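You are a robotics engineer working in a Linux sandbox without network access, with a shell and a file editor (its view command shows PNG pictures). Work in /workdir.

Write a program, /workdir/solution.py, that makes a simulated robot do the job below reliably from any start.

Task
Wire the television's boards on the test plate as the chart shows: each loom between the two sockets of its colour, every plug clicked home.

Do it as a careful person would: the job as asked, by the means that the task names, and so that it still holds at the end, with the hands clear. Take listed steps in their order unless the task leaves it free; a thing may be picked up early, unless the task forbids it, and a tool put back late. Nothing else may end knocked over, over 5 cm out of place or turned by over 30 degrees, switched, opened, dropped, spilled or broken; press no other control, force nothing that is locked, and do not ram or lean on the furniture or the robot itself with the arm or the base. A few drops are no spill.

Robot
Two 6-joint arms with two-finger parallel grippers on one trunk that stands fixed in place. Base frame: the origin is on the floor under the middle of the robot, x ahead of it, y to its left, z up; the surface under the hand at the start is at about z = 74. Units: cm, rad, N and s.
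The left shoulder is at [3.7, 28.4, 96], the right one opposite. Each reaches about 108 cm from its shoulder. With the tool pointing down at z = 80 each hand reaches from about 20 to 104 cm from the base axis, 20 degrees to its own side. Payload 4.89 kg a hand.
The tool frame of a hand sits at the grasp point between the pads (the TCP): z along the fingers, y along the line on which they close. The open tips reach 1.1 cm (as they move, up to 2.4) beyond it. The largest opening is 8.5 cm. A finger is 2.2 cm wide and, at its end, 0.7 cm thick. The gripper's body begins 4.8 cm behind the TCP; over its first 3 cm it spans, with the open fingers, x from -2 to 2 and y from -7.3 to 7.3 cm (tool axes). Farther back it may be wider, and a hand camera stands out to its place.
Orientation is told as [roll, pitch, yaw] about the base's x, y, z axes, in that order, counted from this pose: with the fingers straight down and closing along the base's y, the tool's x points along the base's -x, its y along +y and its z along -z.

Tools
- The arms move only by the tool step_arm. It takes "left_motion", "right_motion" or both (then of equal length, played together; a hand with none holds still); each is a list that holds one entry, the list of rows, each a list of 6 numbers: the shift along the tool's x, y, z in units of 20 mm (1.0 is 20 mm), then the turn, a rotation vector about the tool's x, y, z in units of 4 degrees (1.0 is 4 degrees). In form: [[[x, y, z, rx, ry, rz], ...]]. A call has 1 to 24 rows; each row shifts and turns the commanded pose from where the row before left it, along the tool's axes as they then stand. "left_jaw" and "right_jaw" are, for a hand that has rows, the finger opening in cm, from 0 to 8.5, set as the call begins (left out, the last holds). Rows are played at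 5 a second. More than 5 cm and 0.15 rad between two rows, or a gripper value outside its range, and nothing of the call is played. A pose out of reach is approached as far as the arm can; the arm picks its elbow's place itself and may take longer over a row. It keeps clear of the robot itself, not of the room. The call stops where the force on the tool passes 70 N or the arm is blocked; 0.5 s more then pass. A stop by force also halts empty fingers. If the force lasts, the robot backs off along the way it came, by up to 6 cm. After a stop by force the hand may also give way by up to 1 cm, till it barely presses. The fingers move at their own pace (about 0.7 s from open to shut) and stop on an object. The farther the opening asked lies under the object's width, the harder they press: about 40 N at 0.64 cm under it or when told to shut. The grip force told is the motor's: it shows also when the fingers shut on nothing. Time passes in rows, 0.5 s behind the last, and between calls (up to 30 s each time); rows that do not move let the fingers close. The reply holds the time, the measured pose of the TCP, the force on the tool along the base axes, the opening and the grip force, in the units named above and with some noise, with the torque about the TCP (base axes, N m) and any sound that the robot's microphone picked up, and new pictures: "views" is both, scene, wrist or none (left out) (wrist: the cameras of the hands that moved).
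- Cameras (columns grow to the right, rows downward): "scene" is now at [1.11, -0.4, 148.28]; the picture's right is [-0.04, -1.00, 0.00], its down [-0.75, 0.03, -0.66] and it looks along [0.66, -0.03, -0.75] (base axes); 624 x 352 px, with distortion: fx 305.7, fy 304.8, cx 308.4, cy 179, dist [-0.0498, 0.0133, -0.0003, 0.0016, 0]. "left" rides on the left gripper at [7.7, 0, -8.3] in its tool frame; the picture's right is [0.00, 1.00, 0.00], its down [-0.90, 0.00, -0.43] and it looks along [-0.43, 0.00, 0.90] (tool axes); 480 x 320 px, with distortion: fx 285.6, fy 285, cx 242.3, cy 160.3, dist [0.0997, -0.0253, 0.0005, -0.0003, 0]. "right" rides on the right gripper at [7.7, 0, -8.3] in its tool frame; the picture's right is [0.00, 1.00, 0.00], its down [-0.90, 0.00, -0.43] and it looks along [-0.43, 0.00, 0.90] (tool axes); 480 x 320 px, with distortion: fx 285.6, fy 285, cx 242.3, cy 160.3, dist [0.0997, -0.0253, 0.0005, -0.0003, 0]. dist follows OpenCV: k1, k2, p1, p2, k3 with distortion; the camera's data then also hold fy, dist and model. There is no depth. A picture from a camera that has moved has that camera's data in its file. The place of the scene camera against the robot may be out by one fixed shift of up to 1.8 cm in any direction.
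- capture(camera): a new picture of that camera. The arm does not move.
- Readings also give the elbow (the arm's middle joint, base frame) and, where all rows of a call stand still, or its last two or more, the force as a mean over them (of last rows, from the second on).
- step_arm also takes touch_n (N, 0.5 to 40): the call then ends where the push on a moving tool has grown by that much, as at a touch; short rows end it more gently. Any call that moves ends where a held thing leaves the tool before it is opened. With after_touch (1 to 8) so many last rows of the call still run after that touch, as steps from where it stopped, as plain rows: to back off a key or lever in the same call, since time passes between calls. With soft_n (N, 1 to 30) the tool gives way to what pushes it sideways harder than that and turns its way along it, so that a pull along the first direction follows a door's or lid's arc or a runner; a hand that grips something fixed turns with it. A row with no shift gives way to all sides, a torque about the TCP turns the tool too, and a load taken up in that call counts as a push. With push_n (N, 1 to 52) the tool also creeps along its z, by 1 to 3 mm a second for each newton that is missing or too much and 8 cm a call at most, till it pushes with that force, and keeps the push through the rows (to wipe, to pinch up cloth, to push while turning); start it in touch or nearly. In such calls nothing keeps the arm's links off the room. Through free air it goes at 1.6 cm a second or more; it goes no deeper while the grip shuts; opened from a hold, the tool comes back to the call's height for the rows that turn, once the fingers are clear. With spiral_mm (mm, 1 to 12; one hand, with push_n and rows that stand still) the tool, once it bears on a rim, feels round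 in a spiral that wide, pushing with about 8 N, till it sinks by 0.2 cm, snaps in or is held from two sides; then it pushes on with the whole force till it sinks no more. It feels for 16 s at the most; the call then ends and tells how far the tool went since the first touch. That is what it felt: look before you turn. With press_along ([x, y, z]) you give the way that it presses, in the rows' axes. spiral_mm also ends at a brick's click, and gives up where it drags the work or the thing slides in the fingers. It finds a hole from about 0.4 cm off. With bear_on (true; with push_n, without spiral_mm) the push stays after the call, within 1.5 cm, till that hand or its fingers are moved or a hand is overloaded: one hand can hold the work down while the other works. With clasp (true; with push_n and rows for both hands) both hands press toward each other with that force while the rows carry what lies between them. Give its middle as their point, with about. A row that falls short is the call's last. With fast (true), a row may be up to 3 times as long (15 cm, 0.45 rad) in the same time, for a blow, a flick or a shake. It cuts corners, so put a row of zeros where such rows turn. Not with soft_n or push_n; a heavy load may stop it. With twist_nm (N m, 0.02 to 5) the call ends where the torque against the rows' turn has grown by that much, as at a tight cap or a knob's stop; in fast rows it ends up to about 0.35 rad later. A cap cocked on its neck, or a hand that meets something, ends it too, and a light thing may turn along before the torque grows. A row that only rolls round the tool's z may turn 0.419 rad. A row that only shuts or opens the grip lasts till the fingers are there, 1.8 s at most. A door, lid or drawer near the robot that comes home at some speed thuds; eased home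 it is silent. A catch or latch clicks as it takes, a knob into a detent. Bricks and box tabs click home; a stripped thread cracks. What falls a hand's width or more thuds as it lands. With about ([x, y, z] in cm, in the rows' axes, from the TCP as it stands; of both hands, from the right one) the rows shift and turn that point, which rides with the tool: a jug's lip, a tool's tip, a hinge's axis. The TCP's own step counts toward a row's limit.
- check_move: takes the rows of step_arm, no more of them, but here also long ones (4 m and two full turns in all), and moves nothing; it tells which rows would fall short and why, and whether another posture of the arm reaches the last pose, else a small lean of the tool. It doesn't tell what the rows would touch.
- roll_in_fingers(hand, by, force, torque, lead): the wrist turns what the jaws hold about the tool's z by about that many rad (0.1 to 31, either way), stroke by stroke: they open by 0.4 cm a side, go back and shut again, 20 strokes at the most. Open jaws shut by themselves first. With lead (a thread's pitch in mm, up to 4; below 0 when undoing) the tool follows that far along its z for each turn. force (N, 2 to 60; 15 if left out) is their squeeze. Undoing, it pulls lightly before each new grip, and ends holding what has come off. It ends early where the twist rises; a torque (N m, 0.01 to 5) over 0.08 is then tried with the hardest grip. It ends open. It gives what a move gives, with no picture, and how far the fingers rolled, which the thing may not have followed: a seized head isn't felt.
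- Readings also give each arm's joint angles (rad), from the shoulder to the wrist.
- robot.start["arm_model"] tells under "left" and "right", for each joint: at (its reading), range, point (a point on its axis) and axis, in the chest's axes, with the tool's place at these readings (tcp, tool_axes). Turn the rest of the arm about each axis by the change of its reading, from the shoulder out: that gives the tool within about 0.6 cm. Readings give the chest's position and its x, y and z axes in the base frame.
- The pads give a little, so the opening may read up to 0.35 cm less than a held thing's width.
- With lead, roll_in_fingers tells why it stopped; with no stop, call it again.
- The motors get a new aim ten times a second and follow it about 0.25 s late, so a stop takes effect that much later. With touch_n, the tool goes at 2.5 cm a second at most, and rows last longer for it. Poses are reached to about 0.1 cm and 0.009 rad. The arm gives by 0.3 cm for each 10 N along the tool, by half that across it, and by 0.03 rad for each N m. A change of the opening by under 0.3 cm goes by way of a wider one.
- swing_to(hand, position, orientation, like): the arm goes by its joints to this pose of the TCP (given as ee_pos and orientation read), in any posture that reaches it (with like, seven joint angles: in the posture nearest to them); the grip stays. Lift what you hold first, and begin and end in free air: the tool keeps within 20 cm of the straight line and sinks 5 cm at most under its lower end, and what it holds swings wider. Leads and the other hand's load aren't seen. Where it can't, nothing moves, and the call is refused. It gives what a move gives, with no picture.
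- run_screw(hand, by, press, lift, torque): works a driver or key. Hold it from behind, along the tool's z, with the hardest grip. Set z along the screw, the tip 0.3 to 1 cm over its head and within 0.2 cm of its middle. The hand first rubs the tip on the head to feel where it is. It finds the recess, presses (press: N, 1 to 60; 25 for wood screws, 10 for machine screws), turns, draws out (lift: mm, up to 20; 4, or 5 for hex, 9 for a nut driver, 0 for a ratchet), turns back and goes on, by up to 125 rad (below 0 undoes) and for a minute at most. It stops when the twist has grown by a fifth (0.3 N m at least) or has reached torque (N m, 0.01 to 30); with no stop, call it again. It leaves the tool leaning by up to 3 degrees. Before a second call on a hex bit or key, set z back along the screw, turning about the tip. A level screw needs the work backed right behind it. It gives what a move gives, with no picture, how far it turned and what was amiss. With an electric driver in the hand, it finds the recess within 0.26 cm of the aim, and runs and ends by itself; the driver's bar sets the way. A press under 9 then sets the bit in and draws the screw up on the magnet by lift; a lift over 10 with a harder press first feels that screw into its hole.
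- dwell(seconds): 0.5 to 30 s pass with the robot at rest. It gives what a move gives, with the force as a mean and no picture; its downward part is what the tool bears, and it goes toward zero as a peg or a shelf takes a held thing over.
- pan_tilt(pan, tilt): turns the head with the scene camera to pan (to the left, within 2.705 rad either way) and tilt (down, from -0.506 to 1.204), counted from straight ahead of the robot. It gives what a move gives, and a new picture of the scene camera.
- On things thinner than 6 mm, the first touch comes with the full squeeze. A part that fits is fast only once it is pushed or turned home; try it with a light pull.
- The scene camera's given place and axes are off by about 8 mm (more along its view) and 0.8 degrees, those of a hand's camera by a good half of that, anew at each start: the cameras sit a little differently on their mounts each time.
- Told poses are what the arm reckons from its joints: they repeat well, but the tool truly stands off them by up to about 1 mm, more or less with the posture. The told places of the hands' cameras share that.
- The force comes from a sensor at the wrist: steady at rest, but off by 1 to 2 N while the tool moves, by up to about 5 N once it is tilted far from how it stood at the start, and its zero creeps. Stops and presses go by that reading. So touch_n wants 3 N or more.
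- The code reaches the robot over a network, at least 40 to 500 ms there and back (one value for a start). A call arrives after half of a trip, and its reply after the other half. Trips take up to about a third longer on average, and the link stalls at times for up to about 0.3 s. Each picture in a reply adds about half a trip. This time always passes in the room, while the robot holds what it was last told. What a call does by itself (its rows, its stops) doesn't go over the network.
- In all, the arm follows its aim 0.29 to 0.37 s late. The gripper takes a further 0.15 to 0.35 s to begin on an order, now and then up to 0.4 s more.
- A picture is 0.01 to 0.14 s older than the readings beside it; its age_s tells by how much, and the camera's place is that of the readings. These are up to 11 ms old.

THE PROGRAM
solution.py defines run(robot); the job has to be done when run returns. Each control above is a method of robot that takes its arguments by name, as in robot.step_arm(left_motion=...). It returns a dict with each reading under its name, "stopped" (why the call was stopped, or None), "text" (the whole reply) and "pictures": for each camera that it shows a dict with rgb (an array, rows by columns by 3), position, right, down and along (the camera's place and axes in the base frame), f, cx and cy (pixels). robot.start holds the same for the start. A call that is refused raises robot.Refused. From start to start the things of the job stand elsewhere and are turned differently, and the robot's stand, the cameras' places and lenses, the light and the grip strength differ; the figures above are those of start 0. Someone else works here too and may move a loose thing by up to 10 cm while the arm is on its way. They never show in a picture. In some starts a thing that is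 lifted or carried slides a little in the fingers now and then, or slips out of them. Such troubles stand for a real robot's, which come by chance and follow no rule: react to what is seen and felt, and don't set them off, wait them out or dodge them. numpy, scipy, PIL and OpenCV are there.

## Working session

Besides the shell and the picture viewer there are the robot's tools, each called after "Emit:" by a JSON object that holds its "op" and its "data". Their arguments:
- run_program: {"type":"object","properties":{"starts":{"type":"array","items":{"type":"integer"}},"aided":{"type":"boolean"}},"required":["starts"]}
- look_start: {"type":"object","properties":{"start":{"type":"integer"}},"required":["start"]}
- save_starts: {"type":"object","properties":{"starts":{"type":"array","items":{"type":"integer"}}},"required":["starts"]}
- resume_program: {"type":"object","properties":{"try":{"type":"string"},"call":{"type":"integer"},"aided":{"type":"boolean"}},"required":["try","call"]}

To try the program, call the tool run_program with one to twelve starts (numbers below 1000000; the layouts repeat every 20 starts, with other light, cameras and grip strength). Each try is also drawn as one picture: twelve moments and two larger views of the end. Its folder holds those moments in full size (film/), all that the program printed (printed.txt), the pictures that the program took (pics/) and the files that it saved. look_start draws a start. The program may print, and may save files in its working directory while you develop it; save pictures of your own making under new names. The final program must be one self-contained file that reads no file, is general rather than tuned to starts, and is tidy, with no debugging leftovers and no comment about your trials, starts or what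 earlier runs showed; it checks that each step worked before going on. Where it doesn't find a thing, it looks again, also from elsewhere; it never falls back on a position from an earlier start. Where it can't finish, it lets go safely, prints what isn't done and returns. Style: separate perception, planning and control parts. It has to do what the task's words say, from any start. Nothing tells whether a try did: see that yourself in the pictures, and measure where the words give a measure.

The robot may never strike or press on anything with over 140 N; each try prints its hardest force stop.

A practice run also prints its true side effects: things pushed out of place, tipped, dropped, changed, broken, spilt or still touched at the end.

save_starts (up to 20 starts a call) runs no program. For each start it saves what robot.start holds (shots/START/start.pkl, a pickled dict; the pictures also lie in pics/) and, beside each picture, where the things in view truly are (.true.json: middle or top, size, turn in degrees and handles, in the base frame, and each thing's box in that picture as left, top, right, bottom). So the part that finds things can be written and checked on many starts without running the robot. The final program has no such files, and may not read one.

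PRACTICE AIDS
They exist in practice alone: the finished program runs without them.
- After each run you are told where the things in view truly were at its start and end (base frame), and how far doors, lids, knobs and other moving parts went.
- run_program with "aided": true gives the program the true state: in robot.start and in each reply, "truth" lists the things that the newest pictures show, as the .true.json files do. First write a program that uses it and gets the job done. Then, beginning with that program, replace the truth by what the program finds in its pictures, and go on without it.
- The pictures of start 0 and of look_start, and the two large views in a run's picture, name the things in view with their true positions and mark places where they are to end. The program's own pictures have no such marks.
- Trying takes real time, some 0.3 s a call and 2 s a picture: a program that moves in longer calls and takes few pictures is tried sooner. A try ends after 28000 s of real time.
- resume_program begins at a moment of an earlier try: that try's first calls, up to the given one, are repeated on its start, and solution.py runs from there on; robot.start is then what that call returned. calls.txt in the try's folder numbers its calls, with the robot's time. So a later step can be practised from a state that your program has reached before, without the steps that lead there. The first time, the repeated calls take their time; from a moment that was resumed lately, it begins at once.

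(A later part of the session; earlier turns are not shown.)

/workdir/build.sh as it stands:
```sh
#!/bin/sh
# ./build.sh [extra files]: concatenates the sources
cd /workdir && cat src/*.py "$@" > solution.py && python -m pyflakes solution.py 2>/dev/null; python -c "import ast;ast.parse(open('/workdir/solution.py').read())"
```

```bash
cd /workdir && cat src/f_arm.py src/g_job.py
```

```text
# =============================================================================================
# CONTROL
# =============================================================================================

class Trouble(Exception):
    """A step did not work."""


def rows_from(start, poses):
    """The rows of step_arm that lead from `start` through the poses."""
    steps = (a.inverse() @ b for a, b in zip([start] + poses, poses))
    return [[float(v) for v in (*step.p / 2, *np.degrees(rotvec_of(step.R)) / 4)] for step in steps]


class Arm:
    """One arm.  It keeps its commanded pose and, to be able to go back, the trail of earlier ones."""

    def __init__(self, robot, hand, readings):
        self.robot, self.hand, self.readings = robot, hand, readings
        self.side = 1 if hand == "left" else -1
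        self.aim, self.jaw, self.trail = self.pose, WIDE_OPEN, []
        self.heard, self.held_width = [], None

    @property
    def pose(self):
        spin = Rotation.from_euler("xyz", self.readings[self.hand + "_orientation"]).as_matrix()
        return Pose(np.array(self.readings[self.hand + "_ee_pos"], float), spin @ TOOL_DOWN)

    @property
    def force(self):
        return np.array(self.readings[self.hand + "_wrist_force"], float)

    @property
    def opening(self):
        return self.readings[self.hand + "_grip_width"]

    def reaches(self, poses):
        """Whether the arm can go through these poses, in straight lines from where it is."""
        try:
            reply = self.robot.check_move(**{self.hand + "_motion": [rows_from(self.aim, list(poses))]})
        except self.robot.Refused:
            return False
        return "short" not in reply["text"]

    def play(self, poses, jaw=None, rest=0, **feel):
        """Play poses, one a row, then `rest` still rows.  Returns why it stopped early, or None."""
        poses = list(poses)
        poses += [poses[-1] if poses else self.aim] * rest
        for first in range(0, len(poses), 24):
            part = poses[first:first + 24]
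            order = {self.hand + "_motion": [rows_from(self.aim, part)], **feel}
            if jaw is not None:
                order[self.hand + "_jaw"] = self.jaw = float(jaw)
                self.held_width = None
            try:
                reply = self.robot.step_arm(**order)
            except self.robot.Refused as refusal:
                raise Trouble(f"the {self.hand} arm refused a move: {refusal}")
            self.readings.update(reply)
            self.heard += [line for line in reply["text"].splitlines() if "heard" in line]
            stopped = reply["stopped"] or ("out of reach" if "out of reach" in reply["text"] else None)
            self.aim = self.pose if stopped or "push_n" in feel else part[-1]
            if self.held_width and self.opening < self.held_width - 0.2:
                self.held_width, stopped = None, "what it held has slipped"
            if stopped:
                return stopped
        return None

    def go(self, waypoints, step=3.0, angle=0.12, **options):
        """Straight from waypoint to waypoint; anything that stops the arm is Trouble."""
        poses = [self.aim]
        for waypoint in waypoints:
            poses += between(poses[-1], waypoint, step, angle)
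        stopped = self.play(poses[1:], **options)
        if stopped:
            self.trail += poses[:1 + min(range(len(poses)), key=lambda k: sum(poses[k].gap(self.aim)))]
            raise Trouble(f"the {self.hand} arm was stopped: {stopped}")
        self.trail += poses[:-1]

    def retrace(self, raised):
        """Back along the trail, so much higher."""
        trail, self.trail = self.trail[::-1], []
        self.go([pose.shifted(raised * Z) for pose in trail], step=2.0)
        self.trail = []

    def set_jaw(self, jaw):
        self.play([], jaw=jaw, rest=6)

    def grip(self, width):
        """Shut the fingers on a thing of this width; from here on a slip stops the arm."""
        self.set_jaw(0)
        self.trail = []
        if not -0.25 < self.opening - width < (0.12 if width > 1 else 0.4):
            raise Trouble(f"the fingers shut to {self.opening:.2f} cm on a width of {width:.2f} cm")
        self.held_width = self.opening

    def press_down(self, spiral_mm):
        """Feel for the hole under the held thing and press it in.  Returns whether it clicked."""
        before = len(self.heard)
        self.play([], rest=5, push_n=22, spiral_mm=spiral_mm, press_along=[float(v) for v in self.aim.R.T @ -Z])
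        return any("snap" in sound or "click" in sound for sound in self.heard[before:])

    def picture(self):
        return self.robot.capture(camera=self.hand)["pictures"][self.hand]


# =============================================================================================
# THE JOB
# =============================================================================================

# Views of the sockets for the left hand, mirrored for the right: target, distance, yaw, lean.
SURVEY_VIEWS = (((0, 4, 2.5), 30, 0, 0), ((-4, 6, 2.5), 18, 0, 30),
                ((2, 6, 2.5), 19, -35, 0), ((0, 7, 2.5), 20, 90, -55))
# The spots, left of the plate, round which the table is looked over; mirrored for the right.
TABLE_SPOTS = ((-4, 28), (-20, 14), (8, 40))
LOOKING_JAW = 4.0
STEPS_PER_TURN, MOST_TURNS = 10, 12


class Bench:
    """What is known of the plate, the chart and the looms."""

    def __init__(self, plate, chart):
        self.survey, self.chart = Survey(plate), chart
        self.home = set()   # (colour, index) of the sockets with a plug clicked home
        self.lying = {}     # colour: the Loom, while neither plug is home
        self.loose = {}     # colour: the pose of the other plug, while one is home
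        self.sway = {}      # colour: the side to which its arch leans

    @property
    def plate(self):
        return self.survey.plate

    def seat(self, colour, k):
        return seat_pose(self.plate, colour, k)

    def empty(self, colour):
        return [k for k in (0, 1) if (colour, k) not in self.home]

    def room(self, without=None):
        """All that is in the way, but for the loose parts of the loom `without`."""
        boxes = fixed_boxes(self.plate, self.chart) + [plug_box(colour, self.seat(colour, k)) for colour, k in self.home]
        leads, arches = [], []
        for colour in SOCKETS:
            empty = self.empty(colour)
            if colour == without:
                continue
            if not empty:
                sway = 6 * self.sway.get(colour, 0) * self.plate.R[:, 1]
                arches.append(lead_between(self.seat(colour, 0), self.seat(colour, 1), sway))
            elif len(empty) == 1 and colour in self.loose:
                boxes.append(plug_box(colour, self.loose[colour]))
                arches.append(lead_between(self.seat(colour, 1 - empty[0]), self.loose[colour]))
            elif colour in self.lying:
                boxes += [plug_box(colour, plug) for plug in self.lying[colour].plugs]
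                leads.append(self.lying[colour].lead)
        return Room(self.plate.p[2], boxes, leads, arches)


class Job:
    def __init__(self, robot):
        self.robot, self.bench = robot, None
        readings = dict(robot.start)
        self.arms = {hand: Arm(robot, hand, readings) for hand in HANDS}
        self.models = {colour: PlugModel(colour) for colour in SOCKETS}
        self.worker = {colour: self.arm_for(pair[0][1]) for colour, pair in SOCKETS.items()}
        self.last_held = {}     # colour: where the loom was when it was last let go
        self.relaid = set()     # the looms that have been moved on the table

    def arm_for(self, side):
        return self.arms["left" if side > 0 else "right"]

    def both_arms(self, colour):
        return self.worker[colour], self.arm_for(-self.worker[colour].side)

    # ----- moving an empty hand -------------------------------------------------------------

    def park(self, arm):
        spot = Pose(np.array([50, 56 * arm.side, TABLE_Z + 34]), TOOL_DOWN)
        if arm.aim.gap(spot)[0] > 1:
            arm.go([at_height(arm.aim, max(arm.aim.p[2], TABLE_Z + TRAVEL_HEIGHT + 4)), spot], jaw=WIDE_OPEN)

    def way_to(self, arm, goal, jaw):
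        """Waypoints to a pose, once the other arm is out of the way."""
        self.park(self.arm_for(-arm.side))
        return self.bench.room().route(arm.aim, goal, max(jaw, arm.jaw))

    def travel(self, arm, goal, jaw):
        arm.go(self.way_to(arm, goal, jaw), jaw=jaw, rest=2)

    def withdraw(self, arm, jaw, room=None):
        """Open the fingers and draw the hand back."""
        arm.set_jaw(jaw)
        arm.go((room or self.bench.room()).way_out(arm.aim, jaw), step=1.2)

    # ----- looking --------------------------------------------------------------------------

    def view(self, arm):
        return View(arm.picture(), self.bench.survey.mount[arm.hand])

    def view_from(self, arm, pose, jaw=WIDE_OPEN):
        self.travel(arm, pose, jaw)
        return self.view(arm)

    def views_from(self, arm, poses, jaw):
        """Views from those of the poses that are in reach."""
        for pose in poses:
            if arm.reaches(self.way_to(arm, pose, jaw)):
                yield self.view_from(arm, pose, jaw)

    def find_bench(self):
        """Find the plate and the chart, then fix the plate and the hand cameras by the sockets."""
        for arm in self.arms.values():
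            self.park(arm)
        pan, tilt = self.robot.start["head pan, tilt"]
        for to_left, down in ((0, 0), (0, -0.15), (0.4, 0), (-0.4, 0), (0, 0.2)):
            scene = View(self.robot.pan_tilt(pan=pan + to_left, tilt=min(tilt + down, 1.2))["pictures"]["scene"])
            plate = find_plate(scene)
            if plate:
                self.bench = Bench(plate, find_chart(scene, plate))
                if self.bench.chart:
                    break
        if not self.bench:
            raise Trouble("the test plate is nowhere to be seen")
        survey = self.bench.survey
        for arm in self.arms.values():
            for k, (target, distance, yaw, lean) in enumerate(SURVEY_VIEWS):
                target = survey.plate.apply(np.multiply(target, [1, arm.side, 1]))
                view = self.view_from(arm, camera_pose(target, distance, tool_axes(yaw * arm.side, lean)))
                plate = align_plate(view, survey.plate, 7) if k == 0 else survey.plate
                if not survey.sightings:
                    survey.plate = plate
                survey.add(arm.hand, view, spot_mouths(view, plate, 0.9))
                survey.solve()
            if survey.count(arm.hand) < 2:
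                raise Trouble(f"the {arm.hand} hand's camera does not make out the sockets")

    def look_over(self, arm, spot):
        """Note the looms that lie flat on the table round a spot on this arm's side of the plate."""
        bench = self.bench
        target = bench.plate.apply([spot[0], spot[1] * arm.side, PLUG_HALF_THICK])
        for view in self.views_from(arm, [camera_pose(target, 40, tool_axes(90 * arm.side, -25.5))], WIDE_OPEN):
            points = level_grid(Pose(target, bench.plate.R), np.arange(-32, 32, 0.3), np.arange(-24, 24, 0.3))
            points = points[view.shows(view.project(points), 8)]
            points = points[np.any(abs(bench.plate.local(points)[:, :2]) > PLATE_HALF, axis=1)]
            for colour, model in self.models.items():
                loom = find_loom(model, view, points) if len(bench.empty(colour)) == 2 else None
                known = bench.lying.get(colour)
                if loom and (not known or self.worker[colour] is arm or loom.merit > known.merit):
                    bench.lying[colour], self.worker[colour] = loom, arm

    def loose_plugs(self, colour, views, centre, reach):
        """Fits of this colour's loose plugs within `reach` of `centre`, the best first."""
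        room, steps = self.bench.room(colour), np.arange(-reach, reach, 0.3)
        ground = Pose(np.append(centre[:2], room.table), np.eye(3))
        points = np.vstack([level_grid(ground, steps, steps, z).reshape(-1, 3) for z in np.arange(0.5, 6.5, 0.3)])
        fits = find_anyhow(self.models[colour], views, points, room.table, lambda places: room.box_gap(places) > 0.33)
        return [fit for fit in fits if fit[1] > FAIR_FIT]

    def look_closely(self, arm, colour, centre):
        """The loose plug at about `centre`, or None, and the views that show it."""
        views = []
        for view in self.views_from(arm, viewpoints(self.bench.room(), centre, LOOKING_JAW), LOOKING_JAW):
            views.append(view)
            plug, score = max(self.loose_plugs(colour, views, centre, 4), default=(None, 0),
                              key=lambda fit: min(fit[1], SURE_FIT) - 0.01 * np.linalg.norm(fit[0].p - centre))
            if len(views) == 3 or score > SURE_FIT:
                return plug, views
        return None, views

    def search(self, arm, colour, centres, wanted):
        """Loose plugs in any attitude, sought from high up round one centre after another."""
        found = []
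        for centre in centres:
            centre = np.append(centre[:2], self.bench.plate.p[2] + 2)
            poses = [camera_pose(centre, 35, tool_axes(yaw, 3)) for yaw in (-75, -25, 25, 75)]
            found += self.loose_plugs(colour, list(self.views_from(arm, poses, WIDE_OPEN)), centre, 15)
            found = distinct_fits(found)[:wanted]
            if len(found) == wanted and found[-1][1] > SURE_FIT:
                break
        if len(found) < wanted:
            raise Trouble("a plug is nowhere to be seen")
        return [plug for plug, _ in found]

    def find_loose_loom(self, colour):
        """A loom that is not plugged in: looked for flat on the table, then anywhere and in any attitude."""
        bench, (arm, other_arm) = self.bench, self.both_arms(colour)
        before = bench.lying.pop(colour, None)
        centres = [self.last_held.pop(colour)] if colour in self.last_held else []
        looks = [(arm, TABLE_SPOTS[0])] if centres else itertools.product((arm, other_arm), TABLE_SPOTS)
        for look in looks:
            self.look_over(*look)
            if colour in bench.lying:
                return bench.lying[colour]
        centres += [before.plugs[0].p] if before else []
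        centres += [bench.plate.apply([x, y * arm.side, 0]) for y in (5, 30) for x in (-14, 10)]
        plugs = self.search(arm, colour, centres, 2)
        bench.lying[colour], self.last_held[colour] = Loom(tuple(plugs), lead_between(*plugs), FAIR_FIT), plugs[0].p
        return bench.lying[colour]

    def inspect(self):
        """Look at the wired sockets; those without a plug down in them no longer count as done."""
        bench = self.bench
        for arm in self.arms.values():
            arm.heard.clear()
            sockets = [(colour, k) for colour, k in bench.home if SOCKETS[colour][0][1] * arm.side > 0]
            target = bench.plate.apply([0, 8 * arm.side, 3])
            poses = [camera_pose(target, 33, tool_axes(yaw, 12)) for yaw in (-20, 20)] if sockets else []
            views = list(self.views_from(arm, poses, WIDE_OPEN))
            mouths = set().union(*(spot_mouths(view, bench.plate, 0.4, sockets) for view in views))
            for colour, k in sockets:
                seat = bench.seat(colour, k)
                heights = [height_in_socket(self.models[colour], view, seat)[0] for view in views]
                if (colour, k) in mouths or min(heights, default=0) > 0.35:
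                    bench.home.remove((colour, k))
                    bench.loose[colour], self.last_held[colour] = seat.shifted(0.7 * Z), seat.p

    # ----- handling -------------------------------------------------------------------------

    def close_on(self, arm, plug, grasp):
        """From the start of the run-up, take a plug."""
        tool = plug @ grasp.hold
        arm.go([backed(tool, 1.5)], step=1.5, jaw=grasp.jaw, rest=2)
        arm.play(between(arm.aim, tool, 0.3), touch_n=6)
        if arm.pose.gap(tool)[0] > 0.45:
            raise Trouble("the fingers met something short of the plug")
        arm.grip(grasp.width)

    def press_home(self, arm, colour, k, held, spiral_mm):
        """Press the held plug down.  It is home if it clicks, or is both felt and seen to be at its seat."""
        seat = self.bench.seat(colour, k)
        if not arm.press_down(spiral_mm):
            height, score = height_in_socket(self.models[colour], self.view(arm), seat)
            if height > 0.12 or score < FAIR_FIT or (arm.pose @ held).p[2] > seat.p[2] + 0.15:
                return False
        self.bench.home.add((colour, k))
        return True

    def plug_in(self, arm, colour, k, grasp):
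        """Click the held plug, which hangs over its socket, home."""
        model, seat, held = self.models[colour], self.bench.seat(colour, k), grasp.hold.inverse()
        for spiral_mm, ahead in ((4, 0), (6, 0), (6, 0.3), (6, -0.3)):
            arm.go([seat.shifted(HOVER * Z) @ held.inverse()], step=1, rest=2)
            if not arm.held_width:
                raise Trouble("the plug has slipped out of the fingers")
            seen, score = model.refine([self.view(arm)], arm.pose @ held, HELD_SPREAD)
            if score > FAIR_FIT:
                held = arm.pose.inverse() @ seen
            arm.go([seat.shifted(0.9 * Z + ahead * X) @ held.inverse()], step=1, rest=2)
            if self.press_home(arm, colour, k, held, spiral_mm):
                return
        raise Trouble("the plug does not click home")

    def shift_plug(self, colour, room, moves, least_height=0):
        """Move a plug by its lead, in the best way that an arm can follow."""
        plans = shift_plans(room, moves, least_height)
        for arm in self.both_arms(colour):
            refused = []
            for grasp, path in plans:
                tools = [pose @ grasp.hold for pose in path]
                if any(tools[0].gap(first)[1] + tools[-1].gap(last)[1] < 0.2 for first, *_, last in refused):
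                    continue
                if not arm.reaches(self.way_to(arm, backed(tools[0]), grasp.jaw) + tools):
                    refused.append(tools)
                    continue
                self.travel(arm, backed(tools[0]), grasp.jaw)
                self.close_on(arm, path[0], grasp)
                arm.go(tools[1:3] + [tools[3].shifted(Z)], step=1.0, angle=0.08)
                arm.play(between(arm.aim, tools[3], 0.3), touch_n=6)
                self.withdraw(arm, grasp.jaw + 0.4, room)
                return
        raise Trouble("the plug lies where neither it nor its lead can be taken")

    def lay_ready(self, arm, colour, plugs, stand):
        """Move a loom that cannot be taken as it lies, plug by plug, to a free place on the table."""
        bench, refused = self.bench, []
        room = bench.room(colour)
        for goals, (grasp, rise) in lying_places(room, bench.plate, colour, *plugs, stand):
            if any(distance < 3 and angle < 0.2 for distance, angle in map(goals[0].gap, refused)):
                continue
            outwards = 1.5 * unit((goals[0].p - [0, 28 * arm.side, 0]) * [1, 1, 0])
            tools = [pose @ grasp.hold for pose in [goals[0].shifted(outwards), goals[0].shifted(-outwards), *rise]]
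            if arm.reaches(self.way_to(arm, backed(tools[0]), grasp.jaw) + tools):
                break
            refused.append(goals[0])
        else:
            raise Trouble("there is no free place to take the loom from")
        self.relaid.add(colour)
        plugs = list(plugs)
        for k in sorted((0, 1), key=lambda k: -np.linalg.norm(goals[k].p - plugs[1 - k].p)):
            distance, angle = plugs[k].gap(goals[k])
            if distance < 0.6 and angle < 0.2:
                continue
            plug, _ = self.look_closely(arm, colour, plugs[k].p)
            if not plug or np.linalg.norm(plug.p - plugs[1 - k].p) < 1:
                return
            on_plate = room.box_gap(lead_between(plug, plugs[1 - k]) * [1, 1, 0] + room.table * Z).min() < -0.3
            moves = [(start, goals[k], start.gap(goals[k])[1]) for start in faces(plug, goals[k])]
            self.last_held[colour] = goals[k].p
            self.shift_plug(colour, room.plus([plug_box(colour, plugs[1 - k])]), moves, TRAVEL_HEIGHT * on_plate)
            plugs[k] = goals[k]

    def plan_first(self, arm, colour, plug, twin, stand):
        """(grasp, tool poses that stand the loom up, tool poses that carry it), all in reach; or None."""
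        room, seat = self.bench.room(colour), self.bench.seat(colour, 0)
        if not lies_ready(plug, twin, room.table):
            return None
        for grasp, rise in pick_plans(room, colour, plug, twin, seat):
            tool = plug @ grasp.hold
            way_in = self.way_to(arm, backed(tool), grasp.jaw) + [tool]
            routes = carry_routes(room, rise[-1], seat, stand, grasp)
            rise = [pose @ grasp.hold for pose in rise]
            for route in routes[:4] if arm.reaches(way_in + rise) else ():
                route = [pose @ grasp.hold for pose in route]
                if arm.reaches(way_in + rise + route):
                    return grasp, rise, route
        return None

    def first_plug(self, colour):
        """Take a loom from the table, stand one plug beside the far socket and click the other into it."""
        bench, model = self.bench, self.models[colour]
        loom = self.find_loose_loom(colour)
        arm, room, seat = self.worker[colour], bench.room(colour), bench.seat(colour, 0)
        stand = choose_stand(room, colour, seat, bench.seat(colour, 1))
        plug, twin = lead_plug(loom.plugs, stand)
        tangled = colour not in self.relaid and room.lead_gap(loom.lead) < 2 * LEAD_RADIUS
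        plan = None if tangled else self.plan_first(arm, colour, plug, twin, stand)
        if plan:
            view = self.view_from(arm, backed(plug @ plan[0].hold), 6.0)
            (plug, score), (twin, _) = (model.refine([view], pose, LYING_SPREAD) for pose in (plug, twin))
            if score < FAIR_FIT:
                raise Trouble("the loom is no longer where it was")
            plan = self.plan_first(arm, colour, plug, twin, stand)
        if not plan:
            self.lay_ready(arm, colour, (plug, twin), stand)
            return
        grasp, rise, route = plan
        try:
            self.close_on(arm, plug, grasp)
            arm.go(rise[:2], step=1.0, angle=0.08)
            arm.go(rise[2:] + route[:3], step=2.0, angle=0.08, rest=5)
            arm.go(route[3:], step=1.0)
            self.plug_in(arm, colour, 0, grasp)
        finally:
            self.last_held[colour] = arm.aim.p
        bench.loose[colour], bench.sway[colour] = stand_pose(room, colour, seat, stand), math.copysign(1, stand[1])
        self.withdraw(arm, grasp.jaw)

    def plan_second(self, arm, colour, plug, seat):
        """(the plug's pose by the face that suits, grasp, tool poses to over the socket), all in reach; or None."""
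        room = self.bench.room(colour)
        for pose in faces(plug, seat):
            grasp = best_grasp(room, pose, seat, side_grasps(colour))
            if grasp:
                tool, *route = (at @ grasp.hold for at in [pose] + fetch_route(room, pose, seat, grasp))
                if arm.reaches(self.way_to(arm, backed(tool), grasp.jaw) + [tool] + route):
                    return pose, grasp, route
        return None

    def stand_again(self, colour, plug, seated, seat):
        """Put a fallen second plug back on its tongue."""
        room = self.bench.room(colour)
        stand = stand_pose(room, colour, seated, choose_stand(room, colour, seated, seat))
        own_lead = [lead_between(seated, plug)[:15]] + [lead_between(seated, stand, sway * X)[:24] for sway in (-4, 0, 4)]
        self.shift_plug(colour, room.plus(arches=own_lead), standing_moves(plug, seated, stand))
        self.bench.loose[colour] = stand

    def second_plug(self, colour):
        """Fetch a loom's loose plug and click it into the empty socket."""
        bench, model, arm = self.bench, self.models[colour], self.worker[colour]
        k = bench.empty(colour)[0]
        seat, seated = bench.seat(colour, k), bench.seat(colour, 1 - k)
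        plug, views = self.look_closely(arm, colour, bench.loose[colour].p)
        if not plug:
            centres = [(seated.p + bench.loose[colour].p) / 2] + [seated.p + 14 * way for way in (-X, Y, -Y, X)]
            bench.loose[colour], = self.search(arm, colour, centres, 1)
            return
        bench.loose[colour] = plug
        plan = self.plan_second(arm, colour, plug, seat)
        if plan:
            views.append(self.view_from(arm, backed(plan[0] @ plan[1].hold), LOOKING_JAW))
            plug, score = model.refine(views if len(views) == 3 else model.clearest(views, plug), plug, NEAR_SPREAD)
            if score < FAIR_FIT:
                raise Trouble("the second plug is no longer where it was")
            plan = self.plan_second(arm, colour, plug, seat)
        if not plan:
            self.stand_again(colour, plug, seated, seat)
            return
        plug, grasp, route = plan
        self.close_on(arm, plug, grasp)
        in_mouth = np.all(abs(seat.local(plug.p)) < [0.3, 0.3, 0.6])
        if not (in_mouth and self.press_home(arm, colour, k, grasp.hold.inverse(), 2)):
            arm.go(route, step=1.2, angle=0.08)
            self.plug_in(arm, colour, k, grasp)
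        self.withdraw(arm, grasp.jaw)

    # ----- the order of the work ------------------------------------------------------------

    def let_go(self):
        """Put back what is held, higher up if it now hangs by its lead, and draw the hand away."""
        for arm in self.arms.values():
            with contextlib.suppress(Trouble):
                if arm.jaw == 0 and arm.opening > 0.2:
                    arm.retrace(0 if arm.held_width else 3.5)
            with contextlib.suppress(Trouble):
                if arm.jaw == 0 or arm.aim.p[2] < TABLE_Z + 8:
                    self.withdraw(arm, arm.jaw or min(max(arm.opening + 1.0, 2.0), WIDE_OPEN))

    def attempt(self, step, *details):
        try:
            step(*details)
        except Trouble as trouble:
            print(*details, trouble, sep=": ")
            self.let_go()

    def wire(self, colour):
        for _ in range(STEPS_PER_TURN):
            empty = self.bench.empty(colour)
            if empty:
                self.attempt(self.first_plug if len(empty) == 2 else self.second_plug, colour)

    def unwired(self):
        return [colour for colour in SOCKETS if not self.bench or self.bench.empty(colour)]

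    def do(self):
        """Wire loom after loom.  One that comes out again goes first, one that fails goes last."""
        self.find_bench()
        queue = list(SOCKETS)
        for _ in range(MOST_TURNS):
            colour = queue.pop(0)
            self.wire(colour)
            if self.bench.empty(colour):
                queue.append(colour)
            if not queue or any("pop" in sound for arm in self.arms.values() for sound in arm.heard):
                self.attempt(self.inspect)
                queue = [colour for colour in self.unwired() if colour not in queue] + queue
            if not queue:
                return

    def stand_back(self):
        self.let_go()
        for arm in self.arms.values():
            with contextlib.suppress(Trouble):
                self.park(arm)


def run(robot):
    job = Job(robot)
    try:
        job.attempt(job.do)
    finally:
        job.stand_back()
        unwired = job.unwired()
        print("Not done, the looms: " + ", ".join(unwired) if unwired else "All five looms are wired.")
```

View /workdir/runs/035_start4/film.png

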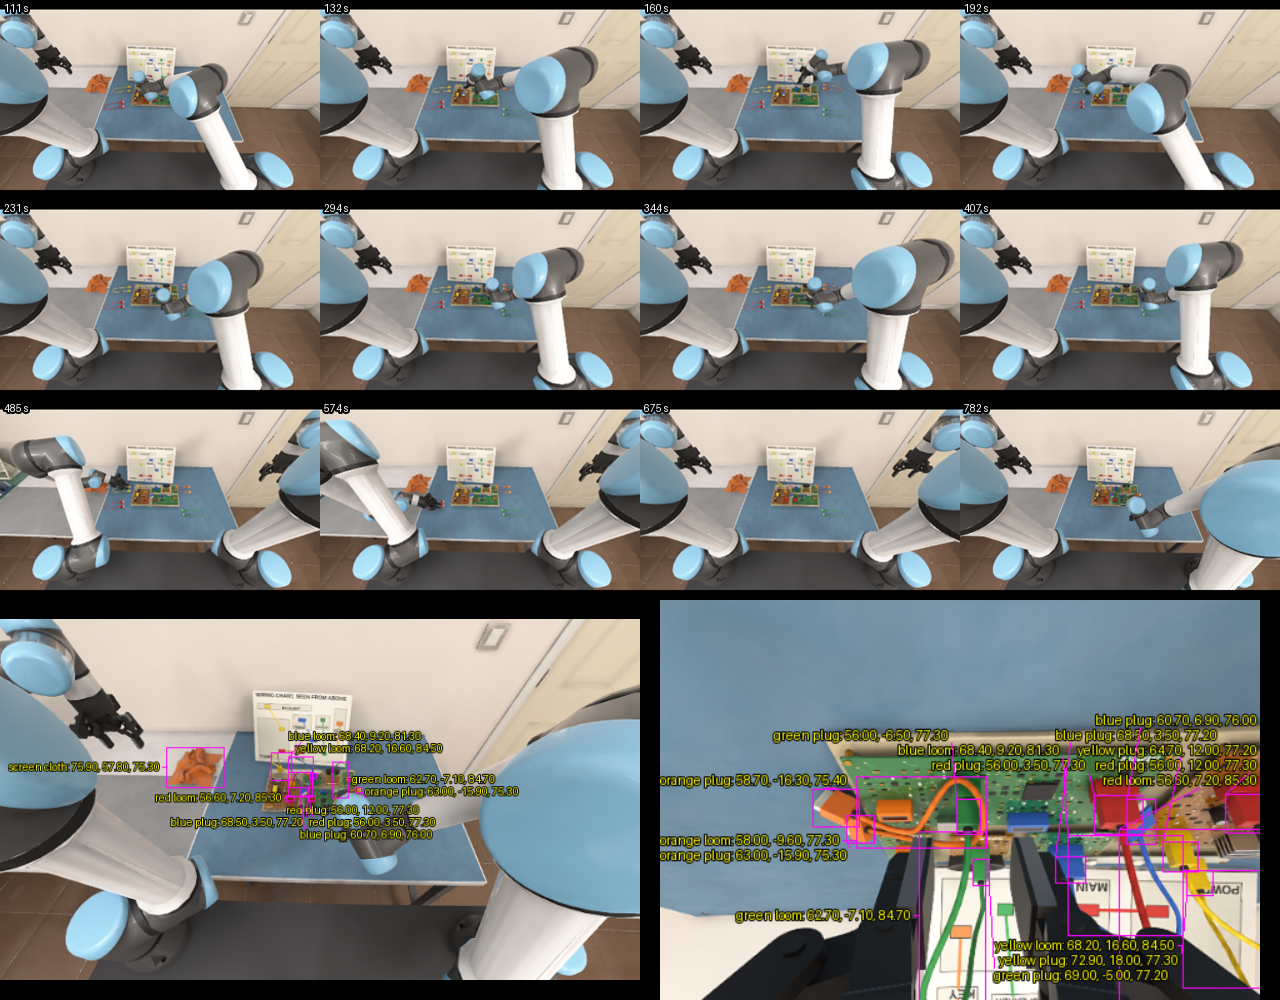

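```bash
cd /workdir && cat dev.py; wc -l runs/035_start4/calls.txt runs/024_start4/calls.txt; diff <(head -288 runs/035_start4/calls.txt) <(head -288 runs/024_start4/calls.txt) | head -20; cat tmp/last.sh
```

```text
# ---------------------------------------------------------------- development wrapper
import pickle, time as _time, traceback
np.set_printoptions(formatter={'float':lambda x:('%.2f'%x).replace('-0.00','0').replace('0.00','0')},linewidth=200)
LOG=open('log.txt','w')
def log(*a): print(*a,file=LOG,flush=True)
class Spy:
    def __init__(s,robot):
        s.robot=robot; s.start=robot.start; s.Refused=robot.Refused; s.truth=robot.start.get('truth'); s.n=0; s.tag=''; s.job=None
    def __getattr__(s,name):
        f=getattr(s.robot,name)
        def g(**kw):
            r=f(**kw); s.n+=1
            if r.get('truth'): s.truth=r['truth']
            if name=='step_arm':
                ex=[l for l in r['text'].split('\n') if not l.startswith(('left_','right_','chest','head pan','time','left joints','right joints'))]
                ex=[e for e in ex if not e.startswith(('the left tool went','the right tool went','heard: snap')) and 'it sank and bears' not in e]
                if ex: log('      [%d]'%s.n,[e[:220] for e in ex])
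            if name=='check_move' and 'short' in r['text']: log('      [%d] check:'%s.n,r['text'][:160].replace('\n',' '))
            for c,p in (r.get('pictures') or {}).items():
                q=dict(p); q['tag']=s.tag; q['cam']=c; q['truth']=r.get('truth'); j=s.job; b=j and j.bench
                if b: q.update(plate=(b.plate.p,b.plate.R),mount=dict(b.survey.mount),chart=b.chart and (b.chart.p,b.chart.R),home=set(b.home),sway=dict(b.sway),loose={k:(v.p,v.R) for k,v in b.loose.items()},tool=c in j.arms and (j.arms[c].pose.p,j.arms[c].pose.R))
                pickle.dump(q,open('p%03d_%s.pkl'%(s.n,s.tag),'wb'))
            return r
        return g
    def things(s,pre):
        t=s.truth or []
        t=t['things'] if isinstance(t,dict) else t
        return [x for x in t if x['name'].startswith(pre)]
SPY=None
def show(v):
    if isinstance(v,Pose):
        P=SPY.job.bench.plate if SPY.job.bench else Pose(np.zeros(3),np.eye(3))
        return 'P(%s a%s n%s)'%(P.local(v.p),P.R.T@v.R[:,2],P.R.T@v.R[:,0])
    if isinstance(v,Grasp): return 'G(slant%.0f at%s play%.2f c%.2f)'%(np.degrees(np.arcsin(np.clip(v.hold.R[2,2],-1,1))),v.hold.apply([0,0,finger_reach(v.width)]),v.play,v.cost)
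    if isinstance(v,Arm): return v.hand
    if isinstance(v,(list,tuple)): return '['+' '.join(show(x) for x in v[:4])+']'
    if isinstance(v,float): return '%.2f'%v
    if isinstance(v,(str,int,bool,type(None))): return str(v)
    if isinstance(v,np.ndarray) and v.size<7: return str(v)
    return '.'
class T(tuple):
    def __new__(c,*a): return tuple.__new__(c,a)
    def __repr__(s): return '%s y%.0f t%.0f'%s
def tell(c):
    P=SPY.job.bench.plate
    return [T(P.local(x['centre']),x['yaw'],x['tilt']) for x in SPY.things(c+' plug')]
def wrap(cls,name,tag=True,ret=True,args=True):
    f=getattr(cls,name)
    def g(self,*a,**k):
        old=SPY.tag; c=[x for x in a if isinstance(x,str)]
        if tag: SPY.tag=(c[0][0]+'_' if c else '')+name
        if args: log('[%d] %s'%(SPY.n,name),*([show(x) for x in a] if name!='shift_plug' else [show(a[2][0][1]),a[3:]]))
        try: r=f(self,*a,**k)
        except Trouble as t: log('   TROUBLE in',name,t); raise
        finally: SPY.tag=old
        if ret and r is not None: log('   %s ->'%name,show(r))
        if name in('look_closely','search') and SPY.truth: log('   truth',tell(c[0]))
        if name in('shift_plug',) and SPY.truth: self.worker[c[0]].picture(); log('   truth',tell(c[0]))
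        if name=='inspect': log('   missing',[(c,k) for c in SOCKETS for k in self.bench.empty(c)])
        if name=='plug_in' and SPY.truth: log('   truth',tell(c[0]))
        if name=='close_on': log('   opening %.2f off'%a[0].opening,a[0].pose.p-(a[1]@a[2].hold).p)
        if name=='find_bench': log('   plate',(b:=self.bench).plate.p,np.degrees(rotvec_of(b.plate.R)[2]).round(2),'chart',b.chart and b.chart.p,'rms %.2f'%np.sqrt(np.mean(b.survey.residual**2)),[len(x[2]) for x in b.survey.sightings])
        return r
    setattr(cls,name,g)
for _n in 'find_bench look_closely search close_on plug_in shift_plug lay_ready stand_again first_plug second_plug let_go inspect'.split():
    if hasattr(Job,_n): wrap(Job,_n)
wrap(Job,'look_over',args=False)
_wo=Room.way_out
def _way_out(self,tool,o):
    r=_wo(self,tool,o)
    if len(r)>1: log('   way_out',len(r),r[-2].p-tool.p,'tool z',tool.R[:,2])
    return r
Room.way_out=_way_out
_pf=Job.plan_first
def _plan_first(self,arm,c,plug,twin,stand):
    r=_pf(self,arm,c,plug,twin,stand); log('   plan_first',show(plug),'twin',plug.local(twin.p),stand,r and 'swing %.0f top %.0f'%(np.degrees(np.arccos(np.clip(plug.R[:,2]@(r[1][1]@r[0].hold.inverse()).R[:,0],-1,1))),r[2][0].p[2]-76)); return r
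Job.plan_first=_plan_first
_go=Arm.go
def _go2(self,waypoints,**k):
    if SPY.tag.endswith('first_plug') and k=={'step':1.0} and len(waypoints)==2:
        c=[c for c in SOCKETS if c[0]==SPY.tag[0]][0]; old=SPY.tag; SPY.tag=c[0]+'_hang'
        if SPY.truth: self.picture()
        SPY.tag=old; t=tell(c)
        if len(t)==2: t.sort(key=lambda x:-x[0][2]); log('   hang',t[1][0]-t[0][0],t)
    return _go(self,waypoints,**k)
Arm.go=_go2
_his=height_in_socket
def height_in_socket(m,v,seat):
    r=_his(m,v,seat); log('   height',m.colour,SPY.job.bench.plate.local(seat.p)[:2],'%.2f %.2f'%r) if r[0]>0.3 else 0; return r

_pd=Arm.press_down
def _press(self,*a):
    p=self.pose.p; r=_pd(self,*a); log('   press',a,r,'went',self.pose.p-p,'force',self.force,'opening %.2f'%self.opening); return r
Arm.press_down=_press
_rf=PlugModel.refine
def _refine(self,views,pose,spread,*a,**k):
    r=_rf(self,views,pose,spread,*a,**k)
    if traceback.extract_stack()[-2].name not in('search','find_anyhow','settled'):
        d=pose.inverse()@r[0]; log('   refine %.2f by'%r[1],d.p,np.degrees(rotvec_of(d.R)).round(0),show(r[0]),'truth',[t for t in tell(self.colour) if np.linalg.norm(t[0]-SPY.job.bench.plate.local(r[0].p))<2][:1])
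    return r
PlugModel.refine=_refine
_init=Job.__init__
def _jinit(self,robot): _init(self,robot); SPY.job=self
Job.__init__=_jinit
_run=run
def run(robot):
    global SPY
    SPY=Spy(robot); t=_time.time()
    try: _run(SPY)
    finally: log('real time %.0f s'%(_time.time()-t))
  348 runs/035_start4/calls.txt
  288 runs/024_start4/calls.txt
  636 total
58,288c58,288
< 58 124.0 s step_arm
< 59 126.6 s step_arm
< 60 126.8 s check_move
< 61 128.8 s step_arm
< 62 129.0 s capture
< 63 129.3 s check_move
< 64 132.4 s step_arm
< 65 132.5 s capture
< 66 134.2 s check_move
< 67 134.3 s check_move
< 68 136.5 s step_arm
< 69 136.7 s capture
< 70 142.5 s check_move
< 71 142.7 s check_move
< 72 146.7 s step_arm
< 73 146.8 s capture
< 74 147.1 s check_move
< 75 151.5 s step_arm
< 76 151.7 s capture
#!/bin/sh
d=$(ls -d runs/* | tail -1); echo $d; grep -v -E 'force on the tool changed|^   refine' $d/log.txt | cut -c1-${W:-190}
```

```bash
cd /workdir && sed -i "s/'the right tool went','heard: snap'))/'the right tool went','heard: snap','stops so far'))/" dev.py && ./build.sh dev.py && cat tmp/odd.sh && python3 -c "import ast;ast.parse(open('solution.py').read())"
```

```text
#!/bin/sh
# unusual lines of the logs
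for d in "$@"; do echo "== $d"; grep -n -E 'TROUBLE|heard|search |lay_ready|shift_plug ->|press .* False|height|check:|stopped|Traceback|real time' $d/log.txt | grep -v 'force on the tool changed' | sed -e 's/P([^)]*)//g' | cut -c1-${W:-130}; done
```

Emit:
{"op": "run_program", "data": {"starts": [27,28,29,30]}}

```text
start 27: the program ran to its end; ended at 663 s after 307 calls; force stops 0; side effects: none; picture: runs/036_start27/film.png
truly, at the start (base frame, cm): red loom middle [62.4, 31.9, 74.3]; red plug middle [61.9, 23.4, 74.5], turned -63.0 degrees; red plug middle [66.4, 24.4, 74.5], turned -126.0 degrees; yellow loom middle [80.8, 31.2, 74.3]; yellow plug middle [76.4, 23.9, 74.5], turned 43.0 degrees; yellow plug middle [80.8, 22.6, 74.5], turned 91.0 degrees; blue loom middle [80.0, -35.5, 74.3]; blue plug middle [75.3, -28.4, 74.5], turned 102.0 degrees; blue plug middle [79.6, -26.9, 74.5], turned 120.0 degrees; green loom middle [63.5, -21.9, 74.3]; green plug middle [57.5, -15.8, 74.5], turned -43.0 degrees; green plug middle [61.5, -13.6, 74.5], turned -75.0 degrees; orange loom middle [91.9, -33.6, 74.3]; orange plug middle [92.6, -25.0, 74.5], turned -9.0 degrees; orange plug middle [96.9, -26.6, 74.5], turned -136.0 degrees
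truly, at the end (base frame, cm): red loom middle [71.2, 2.3, 85.4]; red plug middle [71.0, 7.0, 77.2], turned -180.0 degrees; red plug middle [71.0, -1.5, 77.3], turned 180.0 degrees; yellow loom middle [83.2, 11.6, 84.6]; yellow plug middle [79.7, 7.0, 77.3], turned 180.0 degrees; yellow plug middle [87.9, 13.0, 77.2], turned -179.0 degrees; blue loom middle [79.3, -2.2, 84.6]; blue plug middle [83.5, -1.5, 77.2], turned 179.0 degrees; blue plug middle [76.0, -6.5, 77.2], turned -179.0 degrees; green loom middle [78.0, -12.3, 84.6]; green plug middle [71.0, -11.5, 77.3], turned 180.0 degrees; green plug middle [84.0, -10.0, 77.2], turned 179.0 degrees; orange loom middle [78.5, -18.5, 84.9]; orange plug middle [73.5, -16.8, 77.2], turned 180.0 degrees; orange plug middle [83.0, -17.0, 77.2], turned -179.0 degrees
All five looms are wired.

start 28: the program ran to its end; ended at 637 s after 345 calls; force stops 0; side effects: none; picture: runs/036_start28/film.png
truly, at the start (base frame, cm): red loom middle [41.2, 37.2, 74.3]; red plug middle [42.2, 28.6, 74.5], turned -53.0 degrees; red plug middle [46.5, 30.4, 74.5], turned -116.0 degrees; yellow loom middle [68.8, 37.4, 74.3]; yellow plug middle [63.3, 30.8, 74.5], turned 34.0 degrees; yellow plug middle [67.5, 28.9, 74.5], turned 82.0 degrees; blue loom middle [57.3, -29.9, 74.3]; blue plug middle [57.1, -21.3, 74.5], turned 69.0 degrees; blue plug middle [61.5, -22.5, 74.5], turned 88.0 degrees; green loom middle [34.6, -22.2, 74.3]; green plug middle [36.5, -13.8, 74.5], turned -99.0 degrees; green plug middle [40.5, -16.0, 74.5], turned -131.0 degrees; orange loom middle [70.9, -28.4, 74.3]; orange plug middle [66.5, -21.0, 74.5], turned 27.0 degrees; orange plug middle [70.9, -19.8, 74.5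], turned -100.0 degrees; wiring chart middle [85.1, 14.2, 87.3], turned -96.0 degrees
truly, at the end (base frame, cm): red loom middle [51.2, 7.2, 85.4]; red plug middle [51.0, 12.0, 77.3], turned -179.0 degrees; red plug middle [51.0, 3.5, 77.3], turned -179.0 degrees; yellow loom middle [63.2, 16.4, 84.6]; yellow plug middle [59.7, 12.0, 77.3], turned 179.0 degrees; yellow plug middle [67.9, 18.0, 77.3], turned -179.0 degrees; blue loom middle [59.1, 2.9, 84.5]; blue plug middle [63.5, 3.5, 77.2], turned -180.0 degrees; blue plug middle [55.9, -1.5, 77.3], turned -180.0 degrees; green loom middle [58.0, -7.3, 84.6]; green plug middle [51.0, -6.5, 77.3], turned 179.0 degrees; green plug middle [64.0, -5.0, 77.2], turned -180.0 degrees; orange loom middle [58.6, -13.6, 84.8]; orange plug middle [53.5, -11.8, 77.2], turned -179.0 degrees; orange plug middle [63.0, -12.0, 77.2], turned -179.0 degrees; screen cloth middle [70.9, 57.8, 75.3], its own corners [[59.1, 47.4, 74.1], [80.2, 47.4, 74.1], [81.9, 67.1, 74.4], [60.1, 67.6, 74.2]], 43% lying open
green: the fingers shut to 0.00 cm on a width of 0.40 cm
red: the left arm was stopped: what it held has slipped
All five looms are wired.

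start 29: the program ran to its end; ended at 481 s after 245 calls; force stops 0; side effects: none; picture: runs/036_start29/film.png
truly, at the start (base frame, cm): red loom middle [52.3, 23.1, 74.3]; red plug middle [45.3, 18.2, 74.5], turned -116.0 degrees; red plug middle [48.8, 15.2, 74.5], turned -178.0 degrees; yellow loom middle [65.1, 27.8, 74.3]; yellow plug middle [65.2, 19.2, 74.5], turned 74.0 degrees; yellow plug middle [69.6, 20.5, 74.5], turned 122.0 degrees; blue loom middle [66.8, -38.2, 74.3]; blue plug middle [62.6, -30.8, 74.5], turned 98.0 degrees; blue plug middle [67.0, -29.6, 74.5], turned 116.0 degrees; green loom middle [48.3, -36.9, 74.3]; green plug middle [49.1, -28.4, 74.5], turned -92.0 degrees; green plug middle [53.4, -30.0, 74.5], turned -124.0 degrees; orange loom middle [78.8, -37.0, 74.3]; orange plug middle [76.3, -28.8, 74.5], turned 13.0 degrees; orange plug middle [80.9, -28.6, 74.5], turned -114.0 degrees
truly, at the end (base frame, cm): red loom middle [56.2, -2.7, 85.4]; red plug middle [56.0, 2.0, 77.2], turned -179.0 degrees; red plug middle [56.0, -6.5, 77.2], turned 180.0 degrees; yellow loom middle [68.1, 6.6, 84.6]; yellow plug middle [64.7, 2.0, 77.2], turned -180.0 degrees; yellow plug middle [72.9, 8.0, 77.3], turned -179.0 degrees; blue loom middle [64.2, -7.2, 84.6]; blue plug middle [68.5, -6.5, 77.3], turned 180.0 degrees; blue plug middle [61.0, -11.5, 77.3], turned -179.0 degrees; green loom middle [62.8, -17.3, 84.6]; green plug middle [56.0, -16.5, 77.2], turned 179.0 degrees; green plug middle [69.0, -15.0, 77.3], turned -180.0 degrees; orange loom middle [63.6, -23.6, 84.8]; orange plug middle [58.5, -21.8, 77.2], turned 180.0 degrees; orange plug middle [68.0, -22.0, 77.3], turned 179.0 degrees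; screen cloth middle [75.9, 47.8, 75.3], its own corners [[64.1, 37.4, 74.1], [85.2, 37.4, 74.1], [86.9, 57.1, 74.4], [65.1, 57.6, 74.2]], 43% lying open
All five looms are wired.

start 30: the program ran to its end; ended at 2267 s after 1175 calls; force stops 0; side effects: none; picture: runs/036_start30/film.png
truly, at the start (base frame, cm): red loom middle [44.7, 17.5, 74.3]; red plug middle [47.1, 9.2, 74.5], turned -44.0 degrees; red plug middle [51.0, 11.6, 74.5], turned -107.0 degrees; yellow loom middle [86.9, 29.9, 74.3]; yellow plug middle [83.3, 22.1, 74.5], turned 49.0 degrees; yellow plug middle [87.8, 21.3, 74.5], turned 97.0 degrees; blue loom middle [67.2, -34.2, 74.3]; blue plug middle [66.6, -25.6, 74.5], turned 72.0 degrees; blue plug middle [71.1, -26.5, 74.5], turned 91.0 degrees; green loom middle [48.1, -27.8, 74.3]; green plug middle [50.2, -19.5, 74.5], turned -101.0 degrees; green plug middle [54.2, -21.8, 74.5], turned -133.0 degrees; orange loom middle [74.3, -33.1, 74.3]; orange plug middle [76.2, -24.8, 74.5], turned -17.0 degrees; orange plug middle [80.3, -26.9, 74.5], turned -144.0 degrees
truly, at the end (base frame, cm): red loom middle [61.2, 2.3, 85.4]; red plug middle [61.0, 7.0, 77.2], turned -179.0 degrees; red plug middle [61.0, -1.5, 77.3], turned 179.0 degrees; yellow loom middle [73.2, 11.2, 84.7]; yellow plug middle [69.7, 7.0, 77.2], turned 179.0 degrees; yellow plug middle [77.8, 13.0, 77.3], turned 180.0 degrees; blue loom middle [69.3, -2.1, 84.5]; blue plug middle [73.5, -1.5, 77.2], turned -179.0 degrees; blue plug middle [66.0, -6.5, 77.2], turned -179.0 degrees; green loom middle [67.9, -12.3, 84.6]; green plug middle [61.0, -11.5, 77.2], turned 178.0 degrees; green plug middle [74.0, -10.0, 77.3], turned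 179.0 degrees; orange loom middle [68.5, -18.7, 84.8]; orange plug middle [63.5, -16.8, 77.3], turned 180.0 degrees; orange plug middle [73.0, -17.0, 77.2], turned -180.0 degrees; screen cloth middle [79.4, 50.0, 75.1], its own corners [[70.5, 39.1, 74.1], [89.7, 41.0, 74.1], [92.2, 61.7, 74.3], [69.9, 62.4, 74.2]], 50% lying open
green: the fingers shut to 1.68 cm on a width of 1.50 cm
green: the fingers shut to 0.00 cm on a width of 1.50 cm
orange: the fingers shut to 0.00 cm on a width of 0.40 cm
orange: the plug lies where neither it nor its lead can be taken
orange: the fingers shut to 0.00 cm on a width of 0.40 cm
orange: the fingers shut to 0.00 cm on a width of 0.40 cm
orange: the fingers met something short of the plug
orange: the fingers met something short of the plug
orange: the fingers shut to 0.08 cm on a width of 0.40 cm
orange: the fingers shut to 0.00 cm on a width of 0.40 cm
All five looms are wired.
```

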